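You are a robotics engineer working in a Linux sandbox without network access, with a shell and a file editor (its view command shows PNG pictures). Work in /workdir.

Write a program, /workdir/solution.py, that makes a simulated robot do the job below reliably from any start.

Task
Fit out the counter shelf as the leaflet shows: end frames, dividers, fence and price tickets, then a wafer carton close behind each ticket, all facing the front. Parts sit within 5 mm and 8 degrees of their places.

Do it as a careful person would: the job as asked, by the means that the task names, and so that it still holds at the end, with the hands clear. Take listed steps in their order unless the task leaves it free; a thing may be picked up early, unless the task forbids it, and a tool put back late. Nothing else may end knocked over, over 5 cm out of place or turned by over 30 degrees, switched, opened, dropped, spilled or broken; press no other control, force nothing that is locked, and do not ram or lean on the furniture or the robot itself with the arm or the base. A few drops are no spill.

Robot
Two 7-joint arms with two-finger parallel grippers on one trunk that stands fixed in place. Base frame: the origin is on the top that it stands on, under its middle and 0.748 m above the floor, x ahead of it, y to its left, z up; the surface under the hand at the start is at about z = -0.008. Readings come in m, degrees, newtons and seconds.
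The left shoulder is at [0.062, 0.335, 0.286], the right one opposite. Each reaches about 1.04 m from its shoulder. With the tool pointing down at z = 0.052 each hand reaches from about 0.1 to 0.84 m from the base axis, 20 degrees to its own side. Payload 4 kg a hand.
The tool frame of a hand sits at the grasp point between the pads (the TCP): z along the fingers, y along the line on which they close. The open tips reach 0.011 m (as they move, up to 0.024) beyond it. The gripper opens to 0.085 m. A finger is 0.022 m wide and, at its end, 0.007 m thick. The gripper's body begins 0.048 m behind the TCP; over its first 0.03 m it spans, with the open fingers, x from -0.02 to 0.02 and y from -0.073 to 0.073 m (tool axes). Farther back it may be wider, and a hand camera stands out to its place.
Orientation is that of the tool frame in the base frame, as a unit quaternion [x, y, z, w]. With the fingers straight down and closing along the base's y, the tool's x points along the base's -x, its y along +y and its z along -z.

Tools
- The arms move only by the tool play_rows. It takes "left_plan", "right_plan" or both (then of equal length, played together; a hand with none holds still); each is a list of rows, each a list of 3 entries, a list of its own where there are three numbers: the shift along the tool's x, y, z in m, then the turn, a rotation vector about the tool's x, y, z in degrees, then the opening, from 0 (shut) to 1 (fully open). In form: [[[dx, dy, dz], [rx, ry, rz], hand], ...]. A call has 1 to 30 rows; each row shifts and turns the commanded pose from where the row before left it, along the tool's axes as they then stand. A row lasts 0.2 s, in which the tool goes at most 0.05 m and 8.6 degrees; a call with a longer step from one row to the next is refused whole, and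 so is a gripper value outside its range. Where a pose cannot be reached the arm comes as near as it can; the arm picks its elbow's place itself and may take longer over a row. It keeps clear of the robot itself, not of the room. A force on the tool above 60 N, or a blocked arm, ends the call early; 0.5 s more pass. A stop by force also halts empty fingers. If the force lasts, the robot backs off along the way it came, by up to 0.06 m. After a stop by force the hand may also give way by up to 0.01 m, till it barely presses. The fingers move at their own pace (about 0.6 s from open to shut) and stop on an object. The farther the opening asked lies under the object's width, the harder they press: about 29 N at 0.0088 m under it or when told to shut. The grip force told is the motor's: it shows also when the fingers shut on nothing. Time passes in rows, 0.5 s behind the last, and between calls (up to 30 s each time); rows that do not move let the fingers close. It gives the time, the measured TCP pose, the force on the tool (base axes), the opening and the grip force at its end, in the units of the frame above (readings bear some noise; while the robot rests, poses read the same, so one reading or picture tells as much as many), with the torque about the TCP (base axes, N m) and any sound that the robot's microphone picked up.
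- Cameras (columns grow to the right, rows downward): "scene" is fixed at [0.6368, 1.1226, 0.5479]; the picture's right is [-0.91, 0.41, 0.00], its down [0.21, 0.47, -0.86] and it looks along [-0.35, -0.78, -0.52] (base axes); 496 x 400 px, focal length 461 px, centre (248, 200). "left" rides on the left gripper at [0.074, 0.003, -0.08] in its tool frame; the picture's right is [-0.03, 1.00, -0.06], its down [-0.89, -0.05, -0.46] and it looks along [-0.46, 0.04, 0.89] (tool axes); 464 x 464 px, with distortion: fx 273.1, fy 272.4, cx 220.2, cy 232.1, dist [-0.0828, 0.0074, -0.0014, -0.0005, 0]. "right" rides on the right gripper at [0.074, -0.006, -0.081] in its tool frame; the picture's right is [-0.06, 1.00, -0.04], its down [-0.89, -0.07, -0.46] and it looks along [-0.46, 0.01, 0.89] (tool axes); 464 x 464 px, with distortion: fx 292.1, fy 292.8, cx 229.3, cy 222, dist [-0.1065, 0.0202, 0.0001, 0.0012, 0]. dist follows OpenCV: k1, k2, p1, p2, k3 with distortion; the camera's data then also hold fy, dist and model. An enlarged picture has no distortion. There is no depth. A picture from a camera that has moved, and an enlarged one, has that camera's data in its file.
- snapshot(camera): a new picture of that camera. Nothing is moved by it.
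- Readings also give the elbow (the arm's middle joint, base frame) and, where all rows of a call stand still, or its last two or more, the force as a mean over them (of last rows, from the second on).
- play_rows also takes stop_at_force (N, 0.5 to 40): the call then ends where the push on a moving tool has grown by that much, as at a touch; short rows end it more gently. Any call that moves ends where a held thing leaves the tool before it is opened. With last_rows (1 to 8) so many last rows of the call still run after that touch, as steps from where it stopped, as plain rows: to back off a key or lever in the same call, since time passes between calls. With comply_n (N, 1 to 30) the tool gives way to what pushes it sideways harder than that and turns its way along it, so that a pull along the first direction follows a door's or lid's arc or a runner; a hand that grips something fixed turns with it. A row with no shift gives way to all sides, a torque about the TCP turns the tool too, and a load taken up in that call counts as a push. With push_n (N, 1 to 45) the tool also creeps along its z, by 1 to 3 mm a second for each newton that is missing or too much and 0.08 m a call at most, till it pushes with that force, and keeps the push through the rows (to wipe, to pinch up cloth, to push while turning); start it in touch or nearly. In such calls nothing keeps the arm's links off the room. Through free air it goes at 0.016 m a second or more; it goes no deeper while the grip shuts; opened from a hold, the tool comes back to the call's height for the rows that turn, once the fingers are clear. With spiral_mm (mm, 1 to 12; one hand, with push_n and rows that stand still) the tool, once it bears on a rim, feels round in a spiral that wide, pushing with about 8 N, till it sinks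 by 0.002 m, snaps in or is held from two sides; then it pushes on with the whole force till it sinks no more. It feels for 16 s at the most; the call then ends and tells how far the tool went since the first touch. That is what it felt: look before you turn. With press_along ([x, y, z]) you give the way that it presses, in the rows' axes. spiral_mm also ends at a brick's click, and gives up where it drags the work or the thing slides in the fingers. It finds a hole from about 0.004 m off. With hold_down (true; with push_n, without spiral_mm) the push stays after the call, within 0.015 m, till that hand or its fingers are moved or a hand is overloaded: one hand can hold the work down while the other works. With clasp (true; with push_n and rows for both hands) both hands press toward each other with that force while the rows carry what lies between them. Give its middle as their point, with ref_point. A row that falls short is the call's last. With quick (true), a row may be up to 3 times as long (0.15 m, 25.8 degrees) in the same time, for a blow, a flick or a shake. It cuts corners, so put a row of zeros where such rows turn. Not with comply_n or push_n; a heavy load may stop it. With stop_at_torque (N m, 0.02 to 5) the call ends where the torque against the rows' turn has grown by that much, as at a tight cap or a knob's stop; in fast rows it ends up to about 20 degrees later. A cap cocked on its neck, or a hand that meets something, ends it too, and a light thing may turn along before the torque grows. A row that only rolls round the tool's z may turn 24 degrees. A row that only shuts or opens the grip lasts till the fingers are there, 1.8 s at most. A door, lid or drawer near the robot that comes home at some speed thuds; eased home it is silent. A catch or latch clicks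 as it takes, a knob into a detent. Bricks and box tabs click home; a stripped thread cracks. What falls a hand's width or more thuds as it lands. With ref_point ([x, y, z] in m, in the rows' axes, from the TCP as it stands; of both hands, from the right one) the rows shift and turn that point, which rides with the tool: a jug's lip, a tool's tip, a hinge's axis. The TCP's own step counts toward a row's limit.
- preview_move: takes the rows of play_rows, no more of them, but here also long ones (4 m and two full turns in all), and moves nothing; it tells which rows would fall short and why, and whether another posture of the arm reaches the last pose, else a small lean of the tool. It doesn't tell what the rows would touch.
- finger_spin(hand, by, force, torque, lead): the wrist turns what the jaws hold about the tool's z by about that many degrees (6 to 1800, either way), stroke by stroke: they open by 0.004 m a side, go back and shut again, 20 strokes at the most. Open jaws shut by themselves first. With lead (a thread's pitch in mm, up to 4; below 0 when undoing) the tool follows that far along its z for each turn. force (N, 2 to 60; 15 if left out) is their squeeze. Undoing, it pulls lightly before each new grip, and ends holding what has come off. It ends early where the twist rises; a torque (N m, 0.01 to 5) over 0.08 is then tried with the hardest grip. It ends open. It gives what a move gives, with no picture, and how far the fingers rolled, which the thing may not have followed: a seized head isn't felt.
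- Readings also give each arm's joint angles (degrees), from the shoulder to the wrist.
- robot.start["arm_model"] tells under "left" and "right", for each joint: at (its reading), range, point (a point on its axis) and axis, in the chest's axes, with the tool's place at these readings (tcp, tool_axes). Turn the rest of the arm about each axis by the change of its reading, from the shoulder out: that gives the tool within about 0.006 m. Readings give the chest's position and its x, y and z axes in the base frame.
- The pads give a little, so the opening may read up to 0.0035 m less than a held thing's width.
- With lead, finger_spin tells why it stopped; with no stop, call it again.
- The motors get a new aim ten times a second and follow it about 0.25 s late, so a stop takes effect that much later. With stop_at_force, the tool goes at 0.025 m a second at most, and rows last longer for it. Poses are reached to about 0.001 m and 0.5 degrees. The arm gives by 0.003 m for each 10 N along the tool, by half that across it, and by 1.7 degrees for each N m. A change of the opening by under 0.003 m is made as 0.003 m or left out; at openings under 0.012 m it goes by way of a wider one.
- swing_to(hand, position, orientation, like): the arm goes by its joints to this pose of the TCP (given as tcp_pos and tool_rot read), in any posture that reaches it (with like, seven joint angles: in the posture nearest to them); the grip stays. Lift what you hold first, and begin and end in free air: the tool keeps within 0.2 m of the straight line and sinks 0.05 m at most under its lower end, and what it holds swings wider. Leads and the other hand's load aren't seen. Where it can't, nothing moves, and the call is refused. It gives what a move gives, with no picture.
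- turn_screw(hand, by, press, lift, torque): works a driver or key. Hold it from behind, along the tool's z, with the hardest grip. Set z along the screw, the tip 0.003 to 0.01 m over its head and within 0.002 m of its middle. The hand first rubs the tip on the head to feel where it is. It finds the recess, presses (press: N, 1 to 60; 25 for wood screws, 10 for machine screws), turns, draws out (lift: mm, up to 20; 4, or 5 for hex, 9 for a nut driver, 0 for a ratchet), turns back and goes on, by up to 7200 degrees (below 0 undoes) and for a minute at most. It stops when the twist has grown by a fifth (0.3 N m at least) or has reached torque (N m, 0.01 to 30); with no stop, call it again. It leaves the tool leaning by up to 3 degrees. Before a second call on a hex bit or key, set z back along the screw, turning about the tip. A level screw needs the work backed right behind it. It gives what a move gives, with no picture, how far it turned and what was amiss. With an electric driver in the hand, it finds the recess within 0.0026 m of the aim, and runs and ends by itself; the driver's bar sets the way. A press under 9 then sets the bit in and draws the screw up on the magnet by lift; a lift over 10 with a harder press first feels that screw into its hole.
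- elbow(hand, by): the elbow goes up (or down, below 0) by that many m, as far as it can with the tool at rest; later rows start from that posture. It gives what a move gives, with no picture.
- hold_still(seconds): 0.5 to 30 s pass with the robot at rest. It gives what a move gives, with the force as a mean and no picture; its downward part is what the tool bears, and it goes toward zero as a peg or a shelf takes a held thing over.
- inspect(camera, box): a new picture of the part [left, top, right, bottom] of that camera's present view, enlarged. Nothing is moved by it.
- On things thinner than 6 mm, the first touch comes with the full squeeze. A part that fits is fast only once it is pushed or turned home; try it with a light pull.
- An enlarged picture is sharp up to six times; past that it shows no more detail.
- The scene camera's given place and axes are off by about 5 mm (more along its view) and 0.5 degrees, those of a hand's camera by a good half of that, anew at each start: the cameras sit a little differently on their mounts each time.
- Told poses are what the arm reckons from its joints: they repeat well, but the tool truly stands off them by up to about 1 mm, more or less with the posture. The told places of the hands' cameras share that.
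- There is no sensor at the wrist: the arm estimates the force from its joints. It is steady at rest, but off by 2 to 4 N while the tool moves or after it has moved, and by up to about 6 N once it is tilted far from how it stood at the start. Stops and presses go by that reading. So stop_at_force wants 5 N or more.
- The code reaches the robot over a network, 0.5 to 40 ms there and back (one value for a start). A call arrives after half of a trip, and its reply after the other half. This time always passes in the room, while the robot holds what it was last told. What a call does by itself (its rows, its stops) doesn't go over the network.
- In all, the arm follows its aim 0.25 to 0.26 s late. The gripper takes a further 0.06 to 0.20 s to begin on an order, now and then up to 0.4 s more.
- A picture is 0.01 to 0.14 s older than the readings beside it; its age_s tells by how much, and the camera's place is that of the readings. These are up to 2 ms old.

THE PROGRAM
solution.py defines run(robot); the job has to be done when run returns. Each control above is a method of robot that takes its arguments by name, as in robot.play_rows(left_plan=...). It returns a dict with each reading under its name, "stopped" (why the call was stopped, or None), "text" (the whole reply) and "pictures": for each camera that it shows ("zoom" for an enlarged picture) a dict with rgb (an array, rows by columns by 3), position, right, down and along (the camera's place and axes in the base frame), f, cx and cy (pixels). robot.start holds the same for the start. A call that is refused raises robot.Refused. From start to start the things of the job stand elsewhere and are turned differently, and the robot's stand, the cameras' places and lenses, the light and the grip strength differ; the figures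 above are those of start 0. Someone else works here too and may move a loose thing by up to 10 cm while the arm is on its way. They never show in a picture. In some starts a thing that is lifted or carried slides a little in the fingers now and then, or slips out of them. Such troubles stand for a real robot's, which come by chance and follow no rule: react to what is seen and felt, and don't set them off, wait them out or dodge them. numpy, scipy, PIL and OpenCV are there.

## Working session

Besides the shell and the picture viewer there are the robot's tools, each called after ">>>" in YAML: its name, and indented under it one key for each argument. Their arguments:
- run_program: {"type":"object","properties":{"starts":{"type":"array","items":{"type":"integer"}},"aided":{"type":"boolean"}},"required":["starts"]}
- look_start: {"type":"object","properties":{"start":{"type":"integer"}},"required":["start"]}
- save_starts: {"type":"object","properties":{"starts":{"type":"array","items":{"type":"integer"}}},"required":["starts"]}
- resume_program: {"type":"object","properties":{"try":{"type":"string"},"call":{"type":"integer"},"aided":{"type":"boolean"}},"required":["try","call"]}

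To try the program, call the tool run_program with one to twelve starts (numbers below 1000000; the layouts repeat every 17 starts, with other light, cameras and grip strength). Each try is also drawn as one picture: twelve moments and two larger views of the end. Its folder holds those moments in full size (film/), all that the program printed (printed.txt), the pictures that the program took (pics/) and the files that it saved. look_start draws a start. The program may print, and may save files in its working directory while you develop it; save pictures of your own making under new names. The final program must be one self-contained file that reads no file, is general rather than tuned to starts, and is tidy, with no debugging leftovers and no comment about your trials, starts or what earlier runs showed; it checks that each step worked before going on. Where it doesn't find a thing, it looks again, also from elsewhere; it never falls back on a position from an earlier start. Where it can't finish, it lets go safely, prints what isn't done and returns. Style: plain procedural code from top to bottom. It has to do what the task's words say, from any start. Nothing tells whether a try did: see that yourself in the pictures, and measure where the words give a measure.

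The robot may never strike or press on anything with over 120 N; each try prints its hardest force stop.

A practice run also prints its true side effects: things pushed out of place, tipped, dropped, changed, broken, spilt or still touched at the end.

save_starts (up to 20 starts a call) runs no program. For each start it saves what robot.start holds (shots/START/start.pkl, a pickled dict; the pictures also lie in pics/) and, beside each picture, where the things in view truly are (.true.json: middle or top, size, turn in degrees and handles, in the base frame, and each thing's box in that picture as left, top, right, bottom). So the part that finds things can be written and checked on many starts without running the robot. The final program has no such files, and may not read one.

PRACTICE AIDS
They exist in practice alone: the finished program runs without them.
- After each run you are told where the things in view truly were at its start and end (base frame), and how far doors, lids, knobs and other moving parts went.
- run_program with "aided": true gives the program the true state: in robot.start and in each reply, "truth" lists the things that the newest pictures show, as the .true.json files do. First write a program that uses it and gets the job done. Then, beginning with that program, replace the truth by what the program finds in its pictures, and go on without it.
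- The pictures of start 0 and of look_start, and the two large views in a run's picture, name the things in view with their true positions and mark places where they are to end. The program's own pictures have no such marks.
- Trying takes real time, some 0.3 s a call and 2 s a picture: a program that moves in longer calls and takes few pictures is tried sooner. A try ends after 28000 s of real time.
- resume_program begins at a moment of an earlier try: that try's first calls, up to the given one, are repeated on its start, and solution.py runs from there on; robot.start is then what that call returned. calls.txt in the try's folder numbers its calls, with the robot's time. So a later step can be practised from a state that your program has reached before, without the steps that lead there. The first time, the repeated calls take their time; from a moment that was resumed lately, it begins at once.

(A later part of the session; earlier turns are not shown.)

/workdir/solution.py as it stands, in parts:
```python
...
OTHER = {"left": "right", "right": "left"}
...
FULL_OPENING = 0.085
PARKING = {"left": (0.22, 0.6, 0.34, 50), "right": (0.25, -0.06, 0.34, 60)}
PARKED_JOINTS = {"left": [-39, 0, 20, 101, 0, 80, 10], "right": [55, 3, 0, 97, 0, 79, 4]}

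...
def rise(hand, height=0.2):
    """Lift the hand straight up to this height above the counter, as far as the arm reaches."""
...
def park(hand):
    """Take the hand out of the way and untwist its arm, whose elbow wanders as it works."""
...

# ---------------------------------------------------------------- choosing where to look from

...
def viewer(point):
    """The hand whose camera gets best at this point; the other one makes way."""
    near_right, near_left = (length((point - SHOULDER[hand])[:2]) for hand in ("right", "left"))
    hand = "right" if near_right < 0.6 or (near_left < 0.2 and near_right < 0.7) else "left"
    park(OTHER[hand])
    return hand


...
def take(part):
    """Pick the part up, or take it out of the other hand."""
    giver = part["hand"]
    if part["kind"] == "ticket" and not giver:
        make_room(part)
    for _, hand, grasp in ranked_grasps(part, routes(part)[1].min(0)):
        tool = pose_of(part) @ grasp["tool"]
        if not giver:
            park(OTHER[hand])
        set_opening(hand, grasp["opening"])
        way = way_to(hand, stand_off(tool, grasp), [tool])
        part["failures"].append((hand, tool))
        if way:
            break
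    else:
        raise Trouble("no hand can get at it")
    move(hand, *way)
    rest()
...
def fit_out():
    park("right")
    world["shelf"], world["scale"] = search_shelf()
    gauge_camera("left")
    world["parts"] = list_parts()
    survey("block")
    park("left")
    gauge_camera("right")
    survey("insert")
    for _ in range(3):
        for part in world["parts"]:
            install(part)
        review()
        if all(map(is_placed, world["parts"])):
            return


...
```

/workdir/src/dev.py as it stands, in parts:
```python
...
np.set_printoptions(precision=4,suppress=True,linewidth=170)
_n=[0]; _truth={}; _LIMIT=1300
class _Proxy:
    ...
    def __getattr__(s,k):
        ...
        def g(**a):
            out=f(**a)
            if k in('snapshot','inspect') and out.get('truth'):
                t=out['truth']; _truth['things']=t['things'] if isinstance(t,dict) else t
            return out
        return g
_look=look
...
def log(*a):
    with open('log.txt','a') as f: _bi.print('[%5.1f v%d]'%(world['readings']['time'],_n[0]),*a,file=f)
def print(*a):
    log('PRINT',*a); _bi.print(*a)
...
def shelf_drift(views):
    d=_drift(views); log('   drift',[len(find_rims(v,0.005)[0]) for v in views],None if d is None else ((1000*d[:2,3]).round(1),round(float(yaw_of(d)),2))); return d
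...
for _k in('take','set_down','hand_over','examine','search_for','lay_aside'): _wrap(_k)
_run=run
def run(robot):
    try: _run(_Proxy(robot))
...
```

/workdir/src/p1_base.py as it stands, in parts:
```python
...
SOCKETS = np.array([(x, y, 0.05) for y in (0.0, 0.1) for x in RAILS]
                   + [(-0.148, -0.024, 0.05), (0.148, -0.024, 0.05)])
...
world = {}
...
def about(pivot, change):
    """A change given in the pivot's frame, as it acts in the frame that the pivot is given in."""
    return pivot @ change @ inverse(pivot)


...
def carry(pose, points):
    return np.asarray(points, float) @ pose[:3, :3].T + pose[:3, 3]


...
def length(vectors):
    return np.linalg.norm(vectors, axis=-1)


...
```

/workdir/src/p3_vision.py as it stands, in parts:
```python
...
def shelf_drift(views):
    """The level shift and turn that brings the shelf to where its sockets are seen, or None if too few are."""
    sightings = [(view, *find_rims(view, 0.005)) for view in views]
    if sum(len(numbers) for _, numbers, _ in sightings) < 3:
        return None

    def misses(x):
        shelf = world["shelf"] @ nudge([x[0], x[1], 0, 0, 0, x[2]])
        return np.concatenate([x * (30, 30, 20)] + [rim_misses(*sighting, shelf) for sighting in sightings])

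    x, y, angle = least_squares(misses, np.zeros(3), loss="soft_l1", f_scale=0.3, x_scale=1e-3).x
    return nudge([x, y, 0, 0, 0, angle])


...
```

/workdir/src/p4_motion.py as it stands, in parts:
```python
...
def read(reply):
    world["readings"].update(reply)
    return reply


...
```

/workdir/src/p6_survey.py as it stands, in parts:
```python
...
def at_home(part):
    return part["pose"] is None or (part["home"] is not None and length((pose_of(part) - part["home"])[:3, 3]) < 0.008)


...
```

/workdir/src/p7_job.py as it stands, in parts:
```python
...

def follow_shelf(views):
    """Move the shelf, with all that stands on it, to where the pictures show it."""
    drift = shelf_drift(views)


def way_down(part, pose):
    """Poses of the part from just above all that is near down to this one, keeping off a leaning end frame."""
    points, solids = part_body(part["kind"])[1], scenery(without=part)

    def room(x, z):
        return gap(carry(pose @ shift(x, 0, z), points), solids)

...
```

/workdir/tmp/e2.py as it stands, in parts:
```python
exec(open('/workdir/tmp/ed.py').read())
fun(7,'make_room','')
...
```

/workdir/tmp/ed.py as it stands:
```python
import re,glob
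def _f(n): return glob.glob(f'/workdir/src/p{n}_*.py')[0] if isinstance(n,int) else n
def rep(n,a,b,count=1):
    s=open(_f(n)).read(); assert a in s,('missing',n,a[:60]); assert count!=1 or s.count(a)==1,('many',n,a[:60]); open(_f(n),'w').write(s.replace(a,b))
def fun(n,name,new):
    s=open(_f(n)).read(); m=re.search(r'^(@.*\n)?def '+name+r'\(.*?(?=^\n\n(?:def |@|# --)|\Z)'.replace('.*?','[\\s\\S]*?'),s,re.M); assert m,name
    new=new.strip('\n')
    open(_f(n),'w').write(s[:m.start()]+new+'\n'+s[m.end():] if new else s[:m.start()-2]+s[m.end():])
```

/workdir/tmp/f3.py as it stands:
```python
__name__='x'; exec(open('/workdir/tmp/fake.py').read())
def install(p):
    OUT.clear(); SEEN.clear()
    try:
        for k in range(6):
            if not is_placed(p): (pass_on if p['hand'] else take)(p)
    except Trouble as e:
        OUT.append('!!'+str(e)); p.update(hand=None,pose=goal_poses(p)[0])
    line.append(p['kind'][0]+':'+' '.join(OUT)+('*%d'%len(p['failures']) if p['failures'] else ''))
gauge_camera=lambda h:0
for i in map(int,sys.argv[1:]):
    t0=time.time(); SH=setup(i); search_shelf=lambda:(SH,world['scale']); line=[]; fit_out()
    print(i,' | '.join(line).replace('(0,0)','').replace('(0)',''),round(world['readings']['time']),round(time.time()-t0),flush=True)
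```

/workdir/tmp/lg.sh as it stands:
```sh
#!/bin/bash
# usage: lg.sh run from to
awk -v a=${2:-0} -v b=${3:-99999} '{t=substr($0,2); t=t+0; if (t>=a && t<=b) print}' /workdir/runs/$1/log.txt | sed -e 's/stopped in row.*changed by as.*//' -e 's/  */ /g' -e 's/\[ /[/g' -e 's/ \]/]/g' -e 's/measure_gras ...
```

```bash
cd /workdir; cat > tmp/e3.py <<'E'
exec(open('/workdir/tmp/ed.py').read())
fun(7,'follow_shelf','''
def follow_shelf(views):
    """If the pictures show that the shelf has shifted, note that for all that stands on it."""
    drift = shelf_drift(views)
    if drift is not None and length(carry(drift, SOCKETS) - SOCKETS).mean() > 0.0018:
        change = about(world["shelf"], drift)
        for part in world["parts"]:
            if not at_home(part):
                part["pose"] = change @ part["pose"]
        world["shelf"] = change @ world["shelf"]
''')
rep(3,'''    if sum(len(numbers) for _, numbers, _ in sightings) < 3:
        return None''','''    if len({number for _, numbers, _ in sightings for number in numbers}) < 4:
        return None''')
E
python3 tmp/e3.py; DBG=1 timeout 560 python3 tmp/f3.py 1 2>&1 | cut -c1-220
```

```text
NOWAY right [   0.199    0.293    0.106 -131.       0.      -0.   ] [ 0.25 -0.06  0.34 60.   -0.   -0.  ] False
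   
    (2, [0.199, 0.293, 0.119, -131.0, 0.0, -0.0])
    (2, [0.199, 0.293, 0.12, -131.0, 0.0, -0.0])
    (2, [0.199, 0.293, 0.12, -131.0, 0.0, -0.0])
    (2, [0.199, 0.293, 0.12, -131.0, 0.0, -0.0])
    (2, [0.199, 0.293, 0.12, -131.0, 0.0, -0.0])
    (2, [0.199, 0.293, 0.12, -131.0, 0.0, -0.0])
NOWAY left [ 0.165  0.034  0.16  50.    -0.    -0.   ] [ 0.408  0.442  0.296 49.    -0.    -0.   ] True
   
    (1, [0.173, 0.047, 0.242, 49.969, -0.0, -0.0])
    (1, [0.173, 0.046, 0.183, 49.944, 0.22, -0.0])
    (2, [0.165, 0.034, 0.275, 50.0, -0.0, -0.0])
    (1, [0.174, 0.046, 0.231, 49.961, -0.301, -0.0])
    (2, [0.165, 0.034, 0.274, 50.0, -0.0, -0.0])
    (2, [0.165, 0.034, 0.263, 50.0, -0.0, -0.0])
1 e:L>-156 | e:L>156 | d:L>-78 | d:L(-10)>0 | d:L>78 | c:WL>-117 | c:WR>117 | t:R>117 | t:L(20)>39 | t:L(20)>-117 | t:L>-39 | f:L>0 | c:!!the left hand has no clear way*1 | c:L>-39 | c:L>39 | c:L>117 687 95
```

```bash
cd /workdir; cat > tmp/e4.py <<'E'
exec(open('/workdir/tmp/ed.py').read())
rep(1,'"right": (0.25, -0.06, 0.34, 60)','"right": (0.3, -0.1, 0.37, 45)')
rep(1,'[55, 3, 0, 97, 0, 79, 4]','[44, 3, 0, 92, 0, 85, 1]')
rep(4,'''# ---------------------------------------------------------------- choosing where to look from''','''def get_ready(hand):
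    """Make way for this hand, and untwist its arm if the elbow has wandered far."""
    park(OTHER[hand])
    if abs(world["readings"][hand + "_joint angles"][2] - PARKED_JOINTS[hand][2]) > 40:
        park(hand)


# ---------------------------------------------------------------- choosing where to look from''')
rep(7,'''        if not giver:
            park(OTHER[hand])
''','''        if not giver:
            get_ready(hand)
''')
rep(7,'''    park("left")
    rise("right")
''','''    get_ready("right")
    rise("right")
''')
rep(6,'''else "left"
    park(OTHER[hand])''','''else "left"
    get_ready(hand)''')
rep(6,'''    park(OTHER[hand])
    rise(hand)
    world["supplies"]''','''    get_ready(hand)
    rise(hand)
    world["supplies"]''')
rep('/workdir/src/dev.py','''_run=run
''','''_sl=slide_insert
def slide_insert(d):
    log('slide',d); _sl(d); log('   slid',round(world['insert drawn out'],4))
_run=run
''')
rep('/workdir/src/dev.py',"_LIMIT=1300","_LIMIT=1500")
rep('/workdir/src/dev.py',"""            return out
""","""            if k=='swing_to':
                with open('moves.txt','a') as fh: _bi.print('[%5.1f] SWING'%out['time'],a['hand'],world['readings'][a['hand']+'_joint angles'],out[a['hand']+'_joint angles'],out['stopped'],file=fh)
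                if out['stopped']: log('   SWING stop',out['stopped'][:80])
            return out
""")
E
python3 tmp/e4.py; timeout 560 python3 tmp/f3.py 1 & timeout 560 python3 tmp/f3.py 15; wait; cd src; cat p[0-9]_*.py dev.py > ../solution.py
```

```text
1 e:L>-156 | e:L>156 | d:L>-78 | d:L(-10)>0 | d:L>78 | c:WL>-117 | c:WR>117 | t:R>117 | t:L(20)>39 | t:L(20)>-117 | t:L>-39 | f:L>0 | c:L>-117 | c:L>-39 | c:L>39 | c:L>117 704 87
15 e:L>-156 | e:L(10)>156 | d:L>-78 | d:L>0 | d:L>78 | c:WR>117 | c:WL>-117 | t:R(-20)>-39 L(36)>117 | t:R(-10)>39 | t:L>-117 | t:L>-39 | f:L>0 | c:L>-117 | c:L>-39 | c:L>39 | c:L(20)>117 729 98
```

>>> run_program:
  starts: [0,4,9,16]
  aided: true

```text
start 0: the program ran to its end; ended at 130 s after 99 calls; force stops 0; side effects: none; picture: runs/017_start0/film.png
truly, at the start (base frame, m): counter shelf middle [0.319, 0.304, 0.066], turned -134.0 degrees; wire fence middle [0.542, 0.602, 0.024], turned -40.0 degrees; tall end frame middle [0.57, 0.453, 0.045], turned -130.0 degrees; tall end frame middle [0.526, 0.49, 0.045], turned -130.0 degrees; low wire divider middle [0.48, 0.53, 0.026], turned -130.0 degrees; low wire divider middle [0.435, 0.568, 0.026], turned -130.0 degrees; low wire divider middle [0.391, 0.605, 0.026], turned -130.0 degrees; raspberry wafer carton middle [0.073, 0.087, 0.056], turned 48.0 degrees; yellow price ticket middle [0.085, 0.194, 0.02], turned 48.0 degrees; honey wafer carton middle [0.119, 0.045, 0.056], turned 48.0 degrees; green price ticket middle [0.027, 0.129, 0.02], turned 48.0 degrees; pandan wafer carton middle [0.178, 0.109, 0.056], turned -132.0 degrees; purple price ticket middle [0.053, 0.223, 0.02], turned 48.0 degrees; taro wafer carton middle [0.131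, 0.151, 0.056], turned -133.0 degrees; counter shelf leaflet middle [0.561, 0.068, 0.125], turned -147.0 degrees; drilled block middle [0.496, 0.548, 0.001], turned -130.0 degrees
truly, at the end (base frame, m): counter shelf middle [0.381, 0.265, 0.066], turned -132.0 degrees; wire fence middle [0.542, 0.602, 0.024], turned -40.0 degrees; tall end frame middle [0.57, 0.453, 0.045], turned -130.0 degrees; tall end frame middle [0.526, 0.49, 0.045], turned -130.0 degrees; low wire divider middle [0.48, 0.53, 0.026], turned -130.0 degrees; low wire divider middle [0.435, 0.568, 0.026], turned -130.0 degrees; low wire divider middle [0.391, 0.605, 0.026], turned -130.0 degrees; red price ticket middle [-0.005, 0.159, 0.02], turned 48.0 degrees; raspberry wafer carton middle [0.073, 0.087, 0.056], turned 48.0 degrees; yellow price ticket middle [0.085, 0.194, 0.02], turned 48.0 degrees; honey wafer carton middle [0.119, 0.045, 0.056], turned 48.0 degrees; green price ticket middle [0.027, 0.129, 0.02], turned 48.0 degrees; pandan wafer carton middle [0.178, 0.109, 0.056], turned -132.0 degrees; purple price ticket middle [0.053, 0.223, 0.02], turned 48.0 degrees; taro wafer carton middle [0.131, 0.151, 0.056], turned -133.0 degrees; counter shelf leaflet middle [0.561, 0.068, 0.125], turned -147.0 degrees
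Held up: the right camera could not be calibrated on the shelf.
Not done: end frame, end frame, divider, divider, divider, purple ticket, green ticket, red ticket, yellow ticket, fence, red carton, yellow carton, green carton, purple carton.

start 4: the program ran to its end; ended at 1031 s after 637 calls; force stops 0; side effects: none; picture: runs/017_start4/film.png
truly, at the start (base frame, m): counter shelf middle [0.397, 0.38, 0.072], turned -153.0 degrees; wire fence middle [0.661, 0.638, 0.029], turned -62.0 degrees; tall end frame middle [0.632, 0.485, 0.05], turned -152.0 degrees; tall end frame middle [0.604, 0.537, 0.05], turned -152.0 degrees; low wire divider middle [0.574, 0.593, 0.03], turned -152.0 degrees; low wire divider middle [0.546, 0.645, 0.03], turned -152.0 degrees; low wire divider middle [0.518, 0.697, 0.03], turned -152.0 degrees; red price ticket middle [0.072, 0.228, 0.024], turned 42.0 degrees; raspberry wafer carton middle [0.144, 0.147, 0.061], turned 42.0 degrees; yellow price ticket middle [0.102, 0.195, 0.024], turned 42.0 degrees; honey wafer carton middle [0.254, 0.158, 0.061], turned 42.0 degrees; green price ticket middle [0.139, 0.287, 0.024], turned 42.0 degrees; pandan wafer carton middle [0.187, 0.099, 0.061], turned 42.0 degrees; purple price ticket middle [0.168, 0.254, 0.024], turned 42.0 degrees; taro wafer carton middle [0.211, 0.206, 0.061], turned 40.0 degrees; counter shelf leaflet middle [0.592, 0.098, 0.128], turned -133.0 degrees
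truly, at the end (base frame, m): counter shelf middle [0.397, 0.38, 0.072], turned -153.0 degrees; wire fence middle [0.371, 0.431, 0.054], turned 27.0 degrees; tall end frame middle [0.541, 0.433, 0.075], turned -63.0 degrees; tall end frame middle [0.268, 0.296, 0.075], turned 117.0 degrees; low wire divider middle [0.405, 0.365, 0.056], turned 117.0 degrees; low wire divider middle [0.474, 0.399, 0.056], turned -63.0 degrees; low wire divider middle [0.336, 0.33, 0.056], turned 117.0 degrees; red price ticket middle [0.461, 0.509, 0.028], turned -153.0 degrees; raspberry wafer carton middle [0.487, 0.457, 0.087], turned -154.0 degrees; yellow price ticket middle [0.393, 0.473, 0.028], turned -153.0 degrees; honey wafer carton middle [0.42, 0.424, 0.087], turned -153.0 degrees; green price ticket middle [0.325, 0.439, 0.028], turned -153.0 degrees; pandan wafer carton middle [0.35, 0.388, 0.087], turned -153.0 degrees; purple price ticket middle [0.256, 0.404, 0.028], turned -153.0 degrees; taro wafer carton middle [0.282, 0.355, 0.087], turned -153.0 degrees
The shelf is fitted out.

start 9: the program ran to its end; ended at 1475 s after 896 calls; force stops 0; side effects: wj wafers green broken; picture: runs/017_start9/film.png
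truly, at the start (base frame, m): counter shelf middle [0.368, 0.366, 0.07], turned -142.0 degrees; wire fence middle [0.635, 0.636, 0.028], turned -43.0 degrees; tall end frame middle [0.658, 0.483, 0.049], turned -133.0 degrees; tall end frame middle [0.614, 0.524, 0.049], turned -133.0 degrees; low wire divider middle [0.569, 0.566, 0.029], turned -133.0 degrees; low wire divider middle [0.525, 0.605, 0.029], turned -133.0 degrees; low wire divider middle [0.482, 0.645, 0.029], turned -133.0 degrees; red price ticket middle [0.118, 0.268, 0.023], turned 46.0 degrees; raspberry wafer carton middle [0.179, 0.085, 0.06], turned 46.0 degrees; yellow price ticket middle [0.088, 0.174, 0.023], turned -134.0 degrees; honey wafer carton middle [0.241, 0.148, 0.06], turned 46.0 degrees; green price ticket middle [0.15, 0.237, 0.023], turned 46.0 degrees; pandan wafer carton middle [0.133, 0.129, 0.06], turned 46.0 degrees; purple price ticket middle [0.056, 0.205, 0.023], turned 46.0 degrees; taro wafer carton middle [0.195, 0.192, 0.06], turned 46.0 degrees; counter shelf leaflet middle [0.576, 0.083, 0.127], turned -142.0 degrees
truly, at the end (base frame, m): counter shelf middle [0.368, 0.366, 0.07], turned -142.0 degrees; wire fence middle [0.335, 0.408, 0.053], turned 38.0 degrees; tall end frame middle [0.502, 0.448, 0.074], turned 128.0 degrees; tall end frame middle [0.259, 0.259, 0.074], turned 128.0 degrees; low wire divider middle [0.44, 0.399, 0.055], turned 128.0 degrees; low wire divider middle [0.318, 0.305, 0.055], turned 128.0 degrees; low wire divider middle [0.379, 0.352, 0.055], turned 128.0 degrees; red price ticket middle [0.407, 0.503, 0.027], turned -142.0 degrees; raspberry wafer carton middle [0.441, 0.459, 0.085], turned -143.0 degrees; yellow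 price ticket middle [0.347, 0.456, 0.027], turned -142.0 degrees; honey wafer carton middle [0.382, 0.411, 0.085], turned -142.0 degrees; green price ticket middle [0.287, 0.409, 0.027], turned -142.0 degrees; pandan wafer carton middle [0.322, 0.36, 0.085], turned -142.0 degrees; purple price ticket middle [0.226, 0.362, 0.027], turned -142.0 degrees; taro wafer carton middle [0.261, 0.318, 0.085], turned -143.0 degrees; counter shelf leaflet middle [0.576, 0.083, 0.127], turned -142.0 degrees
The divider: the left hand was stopped (stopped in row 8 (left hand): the held thing left the tool; the commanded pose is now the measured one).
The divider slipped out of the fingers.
The green carton: the fingers did not get hold of it.
The green carton: the fingers did not get hold of it.
The green carton: it is not where it was.
The green carton: the fingers did not get hold of it.
The green carton: the fingers did not get hold of it.
The green carton: the fingers did not get hold of it.
The green carton: it is not where it was.
Not done: green carton.

start 16: the program ran to its end; ended at 1501 s after 920 calls; force stops 0; side effects: wj wafers yellow broken; picture: runs/017_start16/film.png
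truly, at the start (base frame, m): counter shelf middle [0.296, 0.336, 0.077], turned -136.0 degrees; wire fence middle [0.596, 0.578, 0.033], turned -39.0 degrees; tall end frame middle [0.63, 0.421, 0.055], turned -129.0 degrees; tall end frame middle [0.582, 0.46, 0.055], turned -129.0 degrees; low wire divider middle [0.532, 0.501, 0.034], turned -129.0 degrees; low wire divider middle [0.484, 0.539, 0.034], turned -129.0 degrees; low wire divider middle [0.437, 0.578, 0.034], turned -129.0 degrees; red price ticket middle [0.061, 0.211, 0.028], turned 48.0 degrees; raspberry wafer carton middle [0.084, 0.068, 0.066], turned 49.0 degrees; yellow price ticket middle [0.096, 0.181, 0.028], turned -132.0 degrees; honey wafer carton middle [0.145, 0.137, 0.066], turned 47.0 degrees; pandan wafer carton middle [0.134, 0.024, 0.066], turned -132.0 degrees; purple price ticket middle [0.035, 0.112, 0.028], turned -132.0 degrees; taro wafer carton middle [0.195, 0.093, 0.066], turned 48.0 degrees; counter shelf leaflet middle [0.583, 0.092, 0.131], turned -132.0 degrees; drilled block middle [0.549, 0.52, 0.008], turned -129.0 degrees
truly, at the end (base frame, m): counter shelf middle [0.296, 0.336, 0.077], turned -136.0 degrees; wire fence middle [0.596, 0.578, 0.033], turned -39.0 degrees; tall end frame middle [0.193, 0.21, 0.081], turned 134.0 degrees; tall end frame middle [0.425, 0.436, 0.081], turned 134.0 degrees; low wire divider middle [0.252, 0.267, 0.061], turned 134.0 degrees; low wire divider middle [0.366, 0.378, 0.061], turned 134.0 degrees; low wire divider middle [0.308, 0.322, 0.061], turned 134.0 degrees; red price ticket middle [0.321, 0.481, 0.032], turned -136.0 degrees; raspberry wafer carton middle [0.236, 0.228, 0.093], turned 44.0 degrees; yellow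 price ticket middle [0.172, 0.114, 0.028], turned -129.0 degrees; honey wafer carton middle [0.273, 0.635, 0.01], turned -29.0 degrees; green price ticket middle [0.207, 0.371, 0.032], turned -136.0 degrees; pandan wafer carton middle [0.215, -0.041, 0.066], turned -130.0 degrees; purple price ticket middle [0.149, 0.315, 0.032], turned -135.0 degrees; taro wafer carton middle [0.273, 0.03, 0.066], turned 51.0 degrees; drilled block middle [0.549, 0.519, 0.008], turned -129.0 degrees
The end frame: the left hand did not arrive (stopped in row 7 (left hand): the held thing left the tool; the commanded pose is now the measured one).
The end frame slipped out of the fingers.
The end frame: the right hand did not arrive (stopped in row 1 (left hand): the held thing left the tool; the commanded pose is now the measured one).
The end frame slipped out of the fingers.
The end frame: the right hand was stopped (stopped in row 7 (right hand): the held thing left the tool; the commanded pose is now the measured one).
The end frame slipped out of the fingers.
The yellow carton: the left hand was stopped (stopped in row 5 (left hand): the held thing left the tool; the commanded pose is now the measured one).
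The yellow carton slipped out of the fingers.
The yellow carton: it is not where it was.
The yellow carton: the fingers did not get hold of it.
The yellow carton: the fingers did not get hold of it.
The yellow carton: the fingers did not get hold of it.
The yellow carton slipped out of the fingers.
Held up: the delivery insert did not slide.
Held up: the delivery insert did not slide.
The purple ticket: it is not where it was.
The green ticket: it is not where it was.
The red ticket: it is not where it was.
a)
                                                                                                                    ~^^^^^^^^^
  File "solution.py", line 1380, in take
    set_opening(hand, grasp["opening"])
    ~~~~~~~~~~~^^^^^^^^^^^^^^^^^^^^^^^^
  File "solution.py", line 836, in set_opening
    play(hand, [tool_pose(hand)] * 2)
    ~~~~^^^^^^^^^^^^^^^^^^^^^^^^^^^^^
  File "solution.py", line 1759, in play
    if world['readings']['time']>_LIMIT: raise RuntimeError('dev time limit')
                                         ^^^^^^^^^^^^^^^^^^^^^^^^^^^^^^^^^^^^
RuntimeError: dev time limit
```

```bash
cd /workdir; tmp/lg.sh 017_start4 | sed -e 's/ yaw.*//' | cut -c1-120; wc -l runs/017_start4/refused.txt
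```

```text
[138.8 v25] take end frame 
[156.6 v26] fit take m 0.96 s 0.98 [-0.4 -0.5 0.1] [-0.6 0. 0.] TRUE [-0.9 0.5 -1.3]
[164.1 v26] took left [28. 0. 3.] depth 0.028 w 0.0036/0.0040 26.4
[164.1 v26] set_down end frame left [-154. 49. 30.]
[176.0 v27] fit mg m 0.99 s 0.85 [0.1 0.4 -0.1] [0.3 0.3 -0.] TRUE [-0.9 0.2 -0.9]
[176.0 v29] drift [6, 6] (([0.3, 0.3]), -0.05)
[179.8 v30] fit mg m 0.98 s 0.80 [0. 0.2 0.] [0.3 -0. 0.] TRUE [-1.4 -0.2 -1.7]
[184.3 v32] fit fs:set_down m 0.90 s 0.96 [0.9 -1.6 1.8] [1.2 -0.3 -0.3] TRUE [-0.9 0.1 -1.9]
[184.3 v32] take end frame 
[196.6 v33] fit take m 0.95 s 0.98 [-0.5 0.1 0.4] [-0.4 0.1 -0.1] TRUE [1.7 -0.2 -1.5]
[204.2 v33] took left [28. 10. 3.] depth 0.028 w 0.0036/0.0040 27.0
[204.2 v33] set_down end frame left [154. 49. 30.]
[216.2 v34] fit mg m 0.99 s 0.86 [1.2 0. -0.3] [0.4 0.1 -0.2] TRUE [-0.6 0.9 -1.9]
[216.2 v36] drift [2, 4] (([0.1, -0.3]), 0.19)
[220.4 v36] stop left seat short [-0. -0.2 -1.5] F [-0.2, -1.0, -1.1] 
[220.4 v37] fit mg m 1.00 s 0.75 [0.1 0.2 0.6] [0.2 -0.2 -0.2] TRUE [-0.9 0.3 -2.3]
[224.9 v39] fit fs:set_down m 0.99 s 0.85 [-0.3 2.4 1.5] [-0.7 -0.1 -0.1] TRUE [-0.4 -0.9 -1.6]
[224.9 v39] take divider 
[241.1 v40] fit take m 0.98 s 0.97 [-0. 0.1 -0.3] [0.8 -0.2 -0.2] TRUE [-1.1 -0.5 -0.2]
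[248.5 v40] took left [28. 0. -3.] depth 0.028 w 0.0036/0.0040 26.1
[248.5 v40] set_down divider left [-77. 49. 30.]
[259.9 v41] fit mg m 1.00 s 0.71 [0.2 0.2 0.1] [0.1 0.2 -0.1] TRUE [-0.4 0.3 -0.5]
[259.9 v43] drift [6, 5] (([0.5, 0.3]), 0.02)
[263.6 v44] fit mg m 0.99 s 0.57 [-0.3 0.1 0.4] [-0. 0.1 -0.2] TRUE [-0.4 0.1 -0.6]
[267.7 v46] fit fs:set_down m 0.95 s 0.93 [0.6 -0.4 1.2] [-1.3 -0. 0.1] TRUE [-0.4 0.9 -0.6]
[267.7 v46] take divider 
[279.8 v47] fit take m 0.99 s 0.96 [0.2 -0.2 -0.2] [0.2 0. -0.1] TRUE [-1.2 -0.8 -0.8]
[287.2 v47] took left [28. 0. -3.] depth 0.028 w 0.0036/0.0040 27.0
[287.2 v47] set_down divider left [0. 49. 30.]
[299.2 v48] fit mg m 0.97 s 0.71 [-0.9 0.2 0.] [0.1 0.5 -0.4] TRUE [0.4 -0.8 -1.7]
[299.2 v50] drift [2, 6] (([-0., -0.]), 0.06)
[302.9 v51] fit mg m 0.98 s 0.58 [-0.4 -0.2 -0.2] [-0.1 0.4 -0.2] TRUE [0.7 -0.7 -0.9]
[307.9 v53] fit fs:set_down m 0.98 s 0.90 [-0.1 -0.3 1.8] [-0.8 -0. -0.1] TRUE [0.6 -0.3 -1.2]
[307.9 v53] take divider 
[323.3 v54] fit take m 0.98 s 0.96 [1. 0.7 0.2] [0.2 0.1 -0.1] TRUE [0.1 -0.1 -1.1]
[330.7 v54] took left [28. 0. -2.] depth 0.028 w 0.0036/0.0040 26.5
[330.7 v54] set_down divider left [77. 49. 30.]
[342.9 v55] fit mg m 0.96 s 0.70 [1.3 0.3 0.] [0.5 0.2 0.2] TRUE [-0.3 -0.2 -1.3]
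[342.9 v57] drift [1, 2] None
[346.7 v58] fit mg m 0.97 s 0.51 [-0.5 0.3 -0.2] [0.2 0. -0.1] TRUE [-0.2 0.2 -0.7]
[352.0 v60] fit fs:set_down m 0.93 s 0.88 [0.2 -0.8 1.3] [-1. -0.2 -0.4] TRUE [-0.6 1.2 -0.7]
[352.0 v60] take purple carton 
[372.7 v61] fit take m 0.99 s 0.88 [-2.6 0.1 -0.4] [-0.3 -0. 0.] TRUE [2.7 -0.5 0.4]
[380.1 v61] took left [40. 20. 0.] depth 0.028 w 0.0280/0.0297 10.0
[380.1 v61] set_down purple carton left [-116. 67. 30.]
[391.9 v62] fit mg m 0.96 s 0.60 [-0.7 0.6 0.7] [0.7 -0. -0.2] TRUE [1.2 -1.1 -0.7]
[391.9 v64] drift [6, 1] (([0.8, -0.1]), -0.06)
[401.4 v65] fit mg m 0.80 s 0.20 [-0.8 -0.1 -2.2] [-0. 1.6 0.1] TRUE [2.1 -0.6 1.9]
[405.8 v67] fit fs:set_down m 0.92 s 0.63 [-1.1 -2.9 0.2] [-0.1 0.5 0.3] TRUE [1.4 0.6 0.3]
[405.8 v67] take red carton 
[421.5 v68] fit take m 1.00 s 1.00 [0.4 0.7 0.1] [0. 0. 0.1] TRUE [-0.9 -0.3 -0.1]
[428.9 v68] took right [42. -10. 0.] depth 0.028 w 0.0280/0.0297 8.6
[428.9 v68] set_down red carton right [116. 67. 30.]
[442.5 v69] fit mg m 0.85 s 0.55 [0.1 -0.2 3.4] [-0.2 0. 0.] TRUE [0.4 0.1 -3.]
[442.5 v71] drift [3, 2] (([0.5, 0.2]), 0.09)
[451.9 v72] fit mg m 0.88 s 0.59 [-0.3 -0.1 0.5] [-0.1 -0. -0.1] TRUE [0.5 -0. -3.7]
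[456.0 v74] fit fs:set_down m 0.88 s 0.93 [-0.9 -1.2 -0.1] [-1.2 0.5 0.2] TRUE [0.8 1.5 0.6]
[456.0 v74] slide 0.09
[469.8 v74] stop right slide_insert short [0.1 0. -7.1] F [-0.7, 0.1, -0.1] 
[472.3 v74] stop right slide_insert short [0. -0.3 -7.9] F [-0.8, -0.1, 0.8] 
[486.1 v74] slid 0.0894
[486.1 v74] take purple ticket 
[503.1 v75] fit take m 1.00 s 0.76 [-2.1 1.7 -0.5] [-0.2 -0.2 2.4] TRUE [-3.8 -0.6 0.9]
[509.7 v75] took left [-138. 36. 1.] depth 0.013 w 0.0028/0.0030 26.0
[509.7 v75] set_down purple ticket left [116. -53. 8.]
[526.9 v76] fit mg m 1.00 s 0.51 [-5.6 -0.7 -3.1] [-0.7 0.1 0.1] TRUE [-0.2 1.1 0.]
[526.9 v78] drift [1, 2] None
[531.5 v79] fit mg m 1.00 s 0.21 [0.4 -0.1 -0.8] [-0. -0.8 0.] TRUE [-0.1 0.3 0.4]
[534.9 v81] fit fs:set_down m 0.99 s 0.70 [0.4 0.2 0.8] [0.3 -0.1 0.2] TRUE [-0.4 -0.4 -0.5]
[534.9 v81] take green ticket 
[550.3 v82] fit take m 1.00 s 0.66 [-0.9 0.6 -0.7] [-0.1 -0.1 0.7] TRUE [-5.4 0.1 0.9]
[556.9 v82] took left [-139. 45. -0.] depth 0.013 w 0.0028/0.0030 25.8
[556.9 v82] set_down green ticket left [39. -53. 8.]
[572.2 v83] fit mg m 0.95 s 0.52 [-5.7 -0.5 1.1] [-0.5 -0.2 0.2] TRUE [-0.4 0.1 -0.2]
[572.2 v85] drift [3, 2] (([0.4, -0.1]), 0.07)
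[576.8 v86] fit mg m 0.87 s 0.21 [0. 0. -0.3] [-0. 0.1 0.] TRUE [-0.9 0.4 -0.5]
[580.8 v88] fit fs:set_down m 0.84 s 0.67 [-0.6 -0.4 -0.3] [0.4 0.2 0.] TRUE [-0.5 0.6 0.5]
[580.8 v88] take red ticket 
[596.4 v89] fit take m 0.94 s 0.86 [-3.4 -0.3 -1.3] [-0.4 -0. 0.7] TRUE [-2.4 -0.5 0.9]
[603.0 v89] took left [-138. 28. -1.] depth 0.013 w 0.0028/0.0030 25.9
[603.0 v89] set_down red ticket left [-39. -53. 8.]
[615.9 v90] fit mg m 0.90 s 0.55 [-6. -0.4 0.8] [0. -0. 0.1] TRUE [-0.6 0. -0.8]
[615.9 v92] drift [3, 0] None
[620.5 v93] fit mg m 0.90 s 0.18 [0.2 0. -1.3] [-0. -0.5 -0.] TRUE [-0.4 0.4 0.1]
[624.0 v95] fit fs:set_down m 0.90 s 0.70 [0.4 0.4 1.2] [-0.2 -0.2 -0.1] TRUE [-0.5 0. -0.9]
[624.0 v95] take red ticket 
[638.4 v96] fit take m 1.00 s 1.00 [0.7 -0.2 -0.] [0.1 0.1 -0.1] TRUE [-1.2 0.3 -0.9]
[645.4 v96] took left [27. 0. 0.] depth 0.017 w 0.0028/0.0030 25.8
[645.4 v96] set_down red ticket left [-116. -53. 8.]
[652.6 v97] fit mg m 0.90 s 0.72 [-0.7 -0.5 -7.5] [-0.4 0.9 -0.1] TRUE [0.5 0.8 0.3]
[652.6 v99] drift [3, 0] None
[656.9 v100] fit mg m 0.86 s 0.34 [0.2 0. -0.1] [0. 0.2 0.] TRUE [0.3 -0.2 0.4]
[660.6 v102] fit fs:set_down m 1.00 s 0.79 [0.6 0.6 0.4] [1.7 -0.8 0.6] TRUE [-0.5 -1.6 -0.1]
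[660.6 v102] take yellow ticket 
[674.4 v103] fit take m 0.91 s 0.86 [-3.4 0.5 -0.8] [-0.2 -0.2 0.6] TRUE [-1.2 -0.6 0.1]
[681.4 v103] took left [-138. 20. -0.] depth 0.017 w 0.0028/0.0030 24.7
[681.4 v103] set_down yellow ticket left [-39. -53. 8.]
[693.8 v104] fit mg m 0.93 s 0.53 [-4.9 -0.3 0.5] [0. 0.3 -0.] TRUE [-0.1 0. -0.7]
[693.8 v106] drift [2, 0] None
[698.8 v106] stop left seat short [-0. 0.3 -1.3] F [-1.4, -0.8, 0.7] 
[698.8 v107] fit mg m 0.85 s 0.18 [0.4 0.1 -1.4] [-0. -1.6 -0.] TRUE [-0.5 0.1 0.4]
[702.5 v109] fit fs:set_down m 0.88 s 0.72 [0. 0.4 0.8] [0.5 0.2 0.] TRUE [-0.1 0. -0.5]
[702.5 v109] slide 0
[717.6 v109] stop right slide_insert short [-0.3 0.3 -6.9] F [-2.4, 0.3, 0.0] 
[720.1 v109] stop right slide_insert short [0.2 -0.3 -7.9] F [-1.3, 1.9, 0.4] 
[733.6 v109] slid -0.0004
[733.6 v109] take fence 
[745.1 v110] fit take m 1.00 s 0.79 [1. -0.3 0.2] [-0.1 -0. -0.] TRUE [-0.8 -1.2 -0.7]
[752.6 v110] took left [-62. 0. 2.] depth 0.028 w 0.0040/0.0040 27.3
[752.6 v110] set_down fence left [0. -24. 30.]
[764.2 v111] fit mg m 1.00 s 0.69 [-0.4 -0. -0.9] [0.1 0.1 -0.] TRUE [0.2 0.5 -0.6]
[764.2 v113] drift [2, 1] None
[768.2 v114] fit mg m 0.91 s 0.62 [0.2 0.1 0.] [0.3 0.3 -0.1] TRUE [0.7 0. -0.2]
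[772.4 v116] fit fs:set_down m 0.93 s 0.76 [0.5 1. 0.3] [2.6 0. -0.] TRUE [0.4 -0.9 -0.2]
[772.4 v116] take red carton 
[789.9 v117] fit take m 1.00 s 1.00 [0.2 0.8 0.2] [0.7 -0.1 -0.1] TRUE [0.6 0.7 0.4]
[797.1 v117] took left [-153. -1. 2.] depth 0.028 w 0.0280/0.0297 8.0
[797.1 v117] set_down red carton left [-116. 2. 30.]
[813.6 v118] fit mg m 1.00 s 0.36 [-0.4 -0.2 1.7] [0.1 0.1 0.1] TRUE [0.1 0.3 -0.8]
[813.6 v120] drift [2, 0] None
[823.0 v121] fit mg m 0.73 s 0.27 [0.3 -0.4 -2.] [-0.3 -1. -0.1] TRUE [-0.2 0.9 0.8]
[827.5 v123] fit fs:set_down m 0.96 s 0.78 [1.4 1. 0.4] [-0.1 0.2 -0.] TRUE [-1. 0.2 0.]
[827.5 v123] take yellow carton 
[844.2 v124] fit take m 1.00 s 1.00 [-1.2 3.2 -0.2] [0.2 -0. 3.] TRUE [-0.3 -0.9 -0.1]
[851.4 v124] took left [-138. -1. 0.] depth 0.028 w 0.0284/0.0297 9.3
[851.4 v124] set_down yellow carton left [-39. 2. 30.]
[867.6 v125] fit mg m 0.95 s 0.41 [-0.3 0.3 2.5] [-0. 0. 0.2] TRUE [-1. -0. -2.8]
[867.6 v127] drift [1, 0] None
[874.1 v128] fit mg m 0.99 s 0.55 [-0.9 -0.5 -1.9] [-0.6 -0.2 -0.1] TRUE [-0.9 0.7 -0.5]
[878.4 v130] fit fs:set_down m 0.99 s 0.92 [-1.2 -0.1 0.5] [-0.3 0.1 0.1] TRUE [-0.8 0.6 -0.1]
[878.4 v130] take green carton 
[900.3 v131] fit take m 0.85 s 1.00 [-0.6 -1.8 -0.7] [-0.2 -0.1 2.6] TRUE [-0.1 2. 0.2]
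[908.2 v131] took left [-137. 0. 2.] depth 0.028 w 0.0280/0.0297 9.7
[908.2 v131] set_down green carton left [39. 2. 30.]
[923.5 v132] fit mg m 0.98 s 0.41 [-0.1 0.1 1.4] [0.1 0.5 -0.] TRUE [-0.8 0.3 -1.5]
[923.5 v134] drift [0, 1] None
[930.0 v134] stop left seat short [0.1 0.8 -2.1] F [-0.7, -0.8, -0.2] 
[930.0 v135] fit mg m 0.89 s 0.53 [-0.1 0. 1.3] [-0. -0.3 -0.] TRUE [-0.8 0.4 -2.9]
[934.2 v137] fit fs:set_down m 0.89 s 0.92 [0.3 0.7 0.8] [-0.3 0.2 0.4] TRUE [-0.7 0.4 -0.4]
[934.2 v137] take purple carton 
[954.6 v138] fit take m 1.00 s 1.00 [-1.5 0.3 -1.8] [0.4 0.2 -0.1] TRUE [3. 0.3 2.]
[962.2 v138] took left [27. 0. -0.] depth 0.028 w 0.0284/0.0297 7.6
[962.2 v138] set_down purple carton left [116. 2. 30.]
[979.9 v139] fit mg m 0.98 s 0.36 [1.8 -0.1 3.5] [0.1 -0.3 -0.] TRUE [-1.9 0.2 -2.9]
[979.9 v141] drift [3, 0] None
[989.6 v141] stop left seat short [0.1 -0.2 -3.] F [-0.7, -0.5, -2.0] 
[989.6 v142] fit mg m 0.85 s 0.51 [-0.6 -0.1 -0.2] [-0.1 0.2 -0.] TRUE [-0.7 0.1 -2.3]
[993.9 v144] fit fs:set_down m 0.94 s 0.91 [-0.9 -0.8 0.7] [-0.5 -0.1 -0.] TRUE [-1.1 0.7 -0.2]
[1023.0 v148] drift [2, 3, 2, 3] (([1. , 0.2]), -0.13)
[1023.0 v148] fit fs:review end frame m 0.96 s 0.53 [-2.2 -0.7 -0.6] [0.4 -0. 0.1] TRUE [1.3 0.7 -1.3]
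[1023.0 v148] fit fs:review end frame m 0.97 s 0.67 [-0.3 -1.3 0.5] [-1.4 0.2 -0.] TRUE [-0.1 0.4 -2.2]
[1023.0 v148] fit fs:review divider m 0.87 s 0.69 [-0.9 -0.5 0.3] [1. 0. -0.4] TRUE [0.5 1.4 -0.9]
[1023.0 v148] fit fs:review divider m 0.96 s 0.68 [0.2 1.5 0.] [1.5 0.1 0.] TRUE [0.4 -1.8 -1.2]
[1023.0 v148] fit fs:review divider m 0.89 s 0.59 [-0.7 -0.1 -1.1] [-1.7 -0.1 -0.1] TRUE [0.1 1.3 0.4]
[1023.0 v148] fit fs:review purple ticket m 0.99 s 0.67 [0.7 0.7 -0.5] [0.2 0.1 -0.5] TRUE [-2. -0.7 -0.]
[1023.0 v148] fit fs:review green ticket m 1.00 s 0.79 [0.8 0.6 0.3] [-0.5 -0.1 -0.3] TRUE [-1.3 -0.1 0.2]
[1023.0 v148] fit fs:review red ticket m 0.99 s 0.69 [0.8 0.2 -1.2] [0.6 -0.1 -0.1] TRUE [-1.3 -1.8 1.1]
[1023.0 v148] fit fs:review yellow ticket m 0.99 s 0.79 [1.1 0.1 -1.] [-0.4 -0.1 -0.2] TRUE [-1.2 -0.1 0.5]
[1023.0 v148] fit fs:review fence m 0.85 s 0.51 [1. 0.1 2.] [0.1 -0. -0.3] TRUE [-1.5 -2.8 -2.1]
[1023.0 v148] fit fs:review red carton m 0.97 s 0.66 [0.3 0.6 0.3] [-0. -0. -0.] TRUE [-1.3 -0.4 -0.3]
[1023.0 v148] fit fs:review yellow carton m 0.99 s 0.94 [0.1 0.9 0.5] [0.2 0.3 0.1] TRUE [-0.9 -0.3 -0.6]
[1023.0 v148] fit fs:review green carton m 0.95 s 0.89 [0.2 0.4 0.1] [-0.1 0.1 -0.7] TRUE [-1. 0.1 -0.4]
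[1023.0 v148] fit fs:review purple carton m 0.99 s 0.73 [0.2 0.5 0.3] [0.1 0.3 -0.2] TRUE [-1.3 0.1 -0.5]
[1031.2 v148] PRINT The shelf is fitted out.
[1031.2 v148] END
4 runs/017_start4/refused.txt
```

```bash
cd /workdir; tmp/lg.sh 017_start9 | sed -e 's/ yaw.*//' | cut -c1-130 > /tmp/l9; n=$(grep -n 'slipped' /tmp/l9 | head -1 | cut -d: -f1); sed -n "$((n-6)),$((n+14))p" /tmp/l9; echo ...; awk '/take green carton/{c++} c>=2' /tmp/l9 | grep -v 'fs:review [^g]' | head -70
```

```text
[294.0 v51] fit mg m 0.97 s 0.67 [0. -0.2 1.6] [0. 0.2 -0.] TRUE [-0.5 0.4 -1.]
[298.2 v53] fit fs:set_down m 0.96 s 0.88 [-0.1 0.2 1.6] [-0.1 0.1 0.5] TRUE [-0.1 0.2 -0.5]
[298.2 v53] take divider 
[310.4 v54] fit take m 1.00 s 0.97 [-1.2 0.8 0.6] [-0.3 0. -0.2] TRUE [1.3 -0.1 -0.6]
[318.2 v54] stop left take short [0.3 -0. -0.6] F [-0.9, 0.2, -2.0] stopped in row 8 (left hand): the held thing left the tool; th
[318.2 v54] PRINT The divider: the left hand was stopped (stopped in row 8 (left hand): the held thing left the tool; the commande
[318.2 v54] PRINT The divider slipped out of the fingers.
[318.2 v54] search_for divider 
[346.3 v60] fit fs:search_for m 1.00 s 0.95 [-0.4 2.1 0.2] [-2.7 -0.1 -0.2] TRUE [-0.9 0. -0.2]
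[346.3 v60] examine divider 
[356.0 v62] fit examine m 1.00 s 0.96 [0.1 -0.3 0.6] [-0.3 -0.2 0.1] TRUE [-1. 0.4 -0.8]
[356.0 v62] take divider 
[367.5 v63] fit take m 1.00 s 0.96 [-1. -0.3 -0.2] [-0.4 0.1 -0.1] TRUE [0.1 0.7 -0.6]
[374.8 v63] took left [47. -0. -6.] depth 0.028 w 0.0036/0.0039 33.2
[374.8 v63] set_down divider left [76. 49. 29.]
[386.8 v64] fit mg m 0.87 s 0.77 [-0.7 0.4 0.4] [0.1 0.4 -0.2] TRUE [0.3 -0.4 -0.7]
[386.8 v66] drift [3, 2] (([-0. , -0.1]), 0.11)
[391.1 v66] stop left seat short [0.2 0.3 -1.3] F [0.6, 1.2, -0.2] 
[391.1 v67] fit mg m 0.86 s 0.48 [-0. 0.2 0.] [0. -0.1 -0.2] TRUE [-0.1 -0.7 -0.3]
[395.5 v69] fit fs:set_down m 0.92 s 0.68 [0.1 -0.9 1.8] [-0.4 0.1 0.2] TRUE [-0.1 0. -0.7]
[395.5 v69] take purple carton 
...
[896.8 v141] take green carton 
[915.5 v142] fit take m 1.00 s 1.00 [0.7 0.6 -1.] [0.3 0.1 0.1] TRUE [-1.2 -0.4 1.5]
[923.0 v142] took left [-142. 0. 1.] depth 0.028 w 0.0272/0.0294 8.5
[923.0 v142] set_down green carton left [38. 2. 29.]
[938.4 v143] fit mg m 0.61 s 0.68 [-1.4 -0.3 2.6] [0.1 0.2 -0.2] TRUE [1.1 0.6 -1.8]
[938.4 v145] drift [0, 1] None
[945.2 v145] stop left seat short [0.1 0.8 -2.3] F [-0.5, 0.7, -0.3] 
[945.2 v146] fit mg m 0.64 s 0.29 [-1.4 -0. -2.4] [0. 1.4 -0.] TRUE [2.9 0.3 1.3]
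[949.3 v148] fit fs:set_down m 0.59 s 0.77 [1. 1.1 0.8] [0.3 0.3 0.1] TRUE [1.2 -0.5 -0.6]
[949.3 v148] examine green carton 
[967.4 v150] fit examine m 0.79 s 0.84 [3. 3. 0.] [3.3 -0.9 -0.] TRUE [-0.8 -2.4 0.3]
[967.4 v150] take green carton 
[977.6 v151] fit take m 1.00 s 1.00 [1.7 0.2 -2.7] [-0.3 -0.3 0.1] TRUE [-2.5 -2.6 3.]
[987.8 v151] PRINT The green carton: the fingers did not get hold of it.
[987.8 v151] examine green carton 
[1002.8 v153] fit examine m 0.71 s 0.83 [-0.7 0.8 -0.2] [-0.8 0.4 -0.1] TRUE [-0. 1.8 0.2]
[1002.8 v153] take green carton 
[1013.4 v154] fit take m 0.57 s 1.00 [0.1 -0.2 -0.3] [-0.4 0. 0.3] TRUE [-0.1 2. 0.5]
[1023.8 v154] PRINT The green carton: the fingers did not get hold of it.
[1023.8 v154] examine green carton 
[1039.0 v156] fit examine m 0.71 s 0.83 [-0.4 0.2 0.2] [0.2 0.5 0.2] TRUE [0.4 1.6 -0.]
[1039.0 v156] take green carton 
[1050.1 v157] fit take m 0.53 s 0.53 [-0.2 -1.5 0.5] [-1.5 -0.1 0.5] TRUE [0.7 3.1 -0.4]
[1050.1 v157] PRINT The green carton: it is not where it was.
[1050.1 v157] examine green carton 
[1064.8 v159] fit examine m 0.71 s 0.83 [0.1 0.5 -0.2] [0.3 -0.2 -0.6] TRUE [0.3 1.1 0.1]
[1064.8 v159] take green carton 
[1074.2 v160] fit take m 0.51 s 0.53 [-0.1 -1.8 0.4] [-1.6 -0. 0.9] TRUE [0.4 2.9 -0.2]
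[1084.3 v160] PRINT The green carton: the fingers did not get hold of it.
[1084.3 v160] examine green carton 
[1099.7 v162] fit examine m 0.72 s 0.83 [0.2 0.4 0.3] [0.3 -0.4 0.3] TRUE [0.1 0.7 -0.2]
[1099.7 v162] take green carton 
[1112.1 v163] fit take m 0.59 s 1.00 [0.1 0.3 0.5] [-0.1 -0. 0.3] TRUE [-0.1 0.4 -0.6]
[1122.6 v163] PRINT The green carton: the fingers did not get hold of it.
[1122.6 v163] examine green carton 
[1142.5 v165] fit examine m 0.73 s 0.82 [-0.1 -0.7 -0.4] [-0.7 0.3 0.2] TRUE [0.2 1.4 0.3]
[1142.5 v165] take green carton 
[1159.8 v166] fit take m 0.59 s 1.00 [-0.3 -0.8 0.1] [-0.4 0.1 -0.] TRUE [0.5 2.1 0.2]
[1169.2 v166] PRINT The green carton: the fingers did not get hold of it.
[1169.2 v166] examine green carton 
[1187.1 v168] fit examine m 0.72 s 0.83 [-0.2 0.4 0.] [0.5 0.1 -0.2] TRUE [0.3 0.9 0.2]
[1187.1 v168] take green carton 
[1200.1 v169] fit take m 0.54 s 1.00 [0.1 0.2 0.4] [-0.3 -0. -0.] TRUE [0.2 0.8 -0.2]
[1200.1 v169] PRINT The green carton: it is not where it was.
[1200.1 v169] take purple carton 
[1209.1 v170] fit take m 1.00 s 1.00 [0.9 -0.8 -1.] [-0.8 -0.2 -0.7] TRUE [-1.4 1. 1.]
[1216.7 v170] took left [-141. 10. 0.] depth 0.028 w 0.0276/0.0294 8.6
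[1216.7 v170] set_down purple carton left [115. 2. 29.]
[1234.8 v171] fit mg m 0.92 s 0.79 [-0.9 -1. 0.9] [-1. -0.2 -0.1] TRUE [0.9 1.2 -0.9]
[1234.8 v173] drift [1, 0] None
[1244.3 v174] fit mg m 0.95 s 0.74 [-0.5 -0.4 -1.1] [-0.1 0.3 0.1] TRUE [1. 0.9 1.2]
[1248.6 v176] fit fs:set_down m 0.87 s 0.96 [-1.1 0.7 0.2] [-0.6 0.1 -0.] TRUE [0.8 0.7 0.]
[1271.0 v180] drift [2, 3, 3, 4] (([0.3, 0.2]), 0.16)
[1271.0 v180] fit fs:review green ticket m 0.93 s 0.81 [0.9 -0.1 -1.6] [-0.3 -0.2 -0.1] TRUE [-0.7 0.6 1.1]
[1271.0 v180] examine green carton 
[1290.5 v182] fit examine m 0.62 s 1.00 [-0.1 -1.6 0.2] [-1.4 0.1 0.2] TRUE [0.5 2.5 0.1]
[1311.0 v186] drift [1, 3, 3, 4] (([0.3, -0.]), 0.04)
[1311.0 v186] fit fs:review green ticket m 0.95 s 0.82 [-0.1 0.2 0.1] [0.5 0.1 -0.] TRUE [-0.7 0.4 1.]
[1311.0 v186] fit fs:review green carton m 0.63 s 0.92 [0. 0.5 -0.6] [0.3 0.1 1.3] TRUE [0.5 2. 0.6]
[1311.0 v186] examine green carton 
[1333.4 v188] fit examine m 0.53 s 1.00 [0.6 8.4 -3.1] [5.7 -0.7 -1.7] TRUE [0.1 -6. 4.3]
[1333.4 v188] search_for green carton 
[1362.4 v194] fit fs:search_for m 0.00 s 0.94 [-2.9 -0.5 0.1] [0.1 -0.2 -0.6] TRUE [3.5 -61.1 0.1]
[1362.4 v194] fit fs:search_for m 0.02 s 1.00 [-1.8 -1.2 0.5] [0.3 -0.1 -0.9] TRUE [5. -56.9 -0.1]
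[1362.4 v194] fit fs:search_for m 0.00 s 1.00 [3.1 -0.6 0.] [0.1 0.3 0.2] TRUE [-3.6 -61.8 0.2]
[1412.5 v200] fit fs:search_for m 0.00 s 0.70 [-0.9 1.2 0.3] [-0.3 -0.1 0.7] TRUE [0.6 -64.7 -0.5]
[1412.5 v200] fit fs:search_for m 0.00 s 0.95 [-1.6 4. 1.] [-0.8 -0.1 -0.] TRUE [1.7 -65.6 -1.7]
[1412.5 v200] fit fs:search_for m 0.04 s 0.96 [-0.3 2.5 0.5] [-0.3 0.1 -0.3] TRUE [2.9 -60.6 -0.6]
[1412.5 v200] fit fs:search_for m 0.00 s 0.76 [-0.2 3.2 0.3] [-0.6 -0.1 0.9] TRUE [-1.1 -65.5 -0.8]
[1412.5 v200] examine green carton 
```

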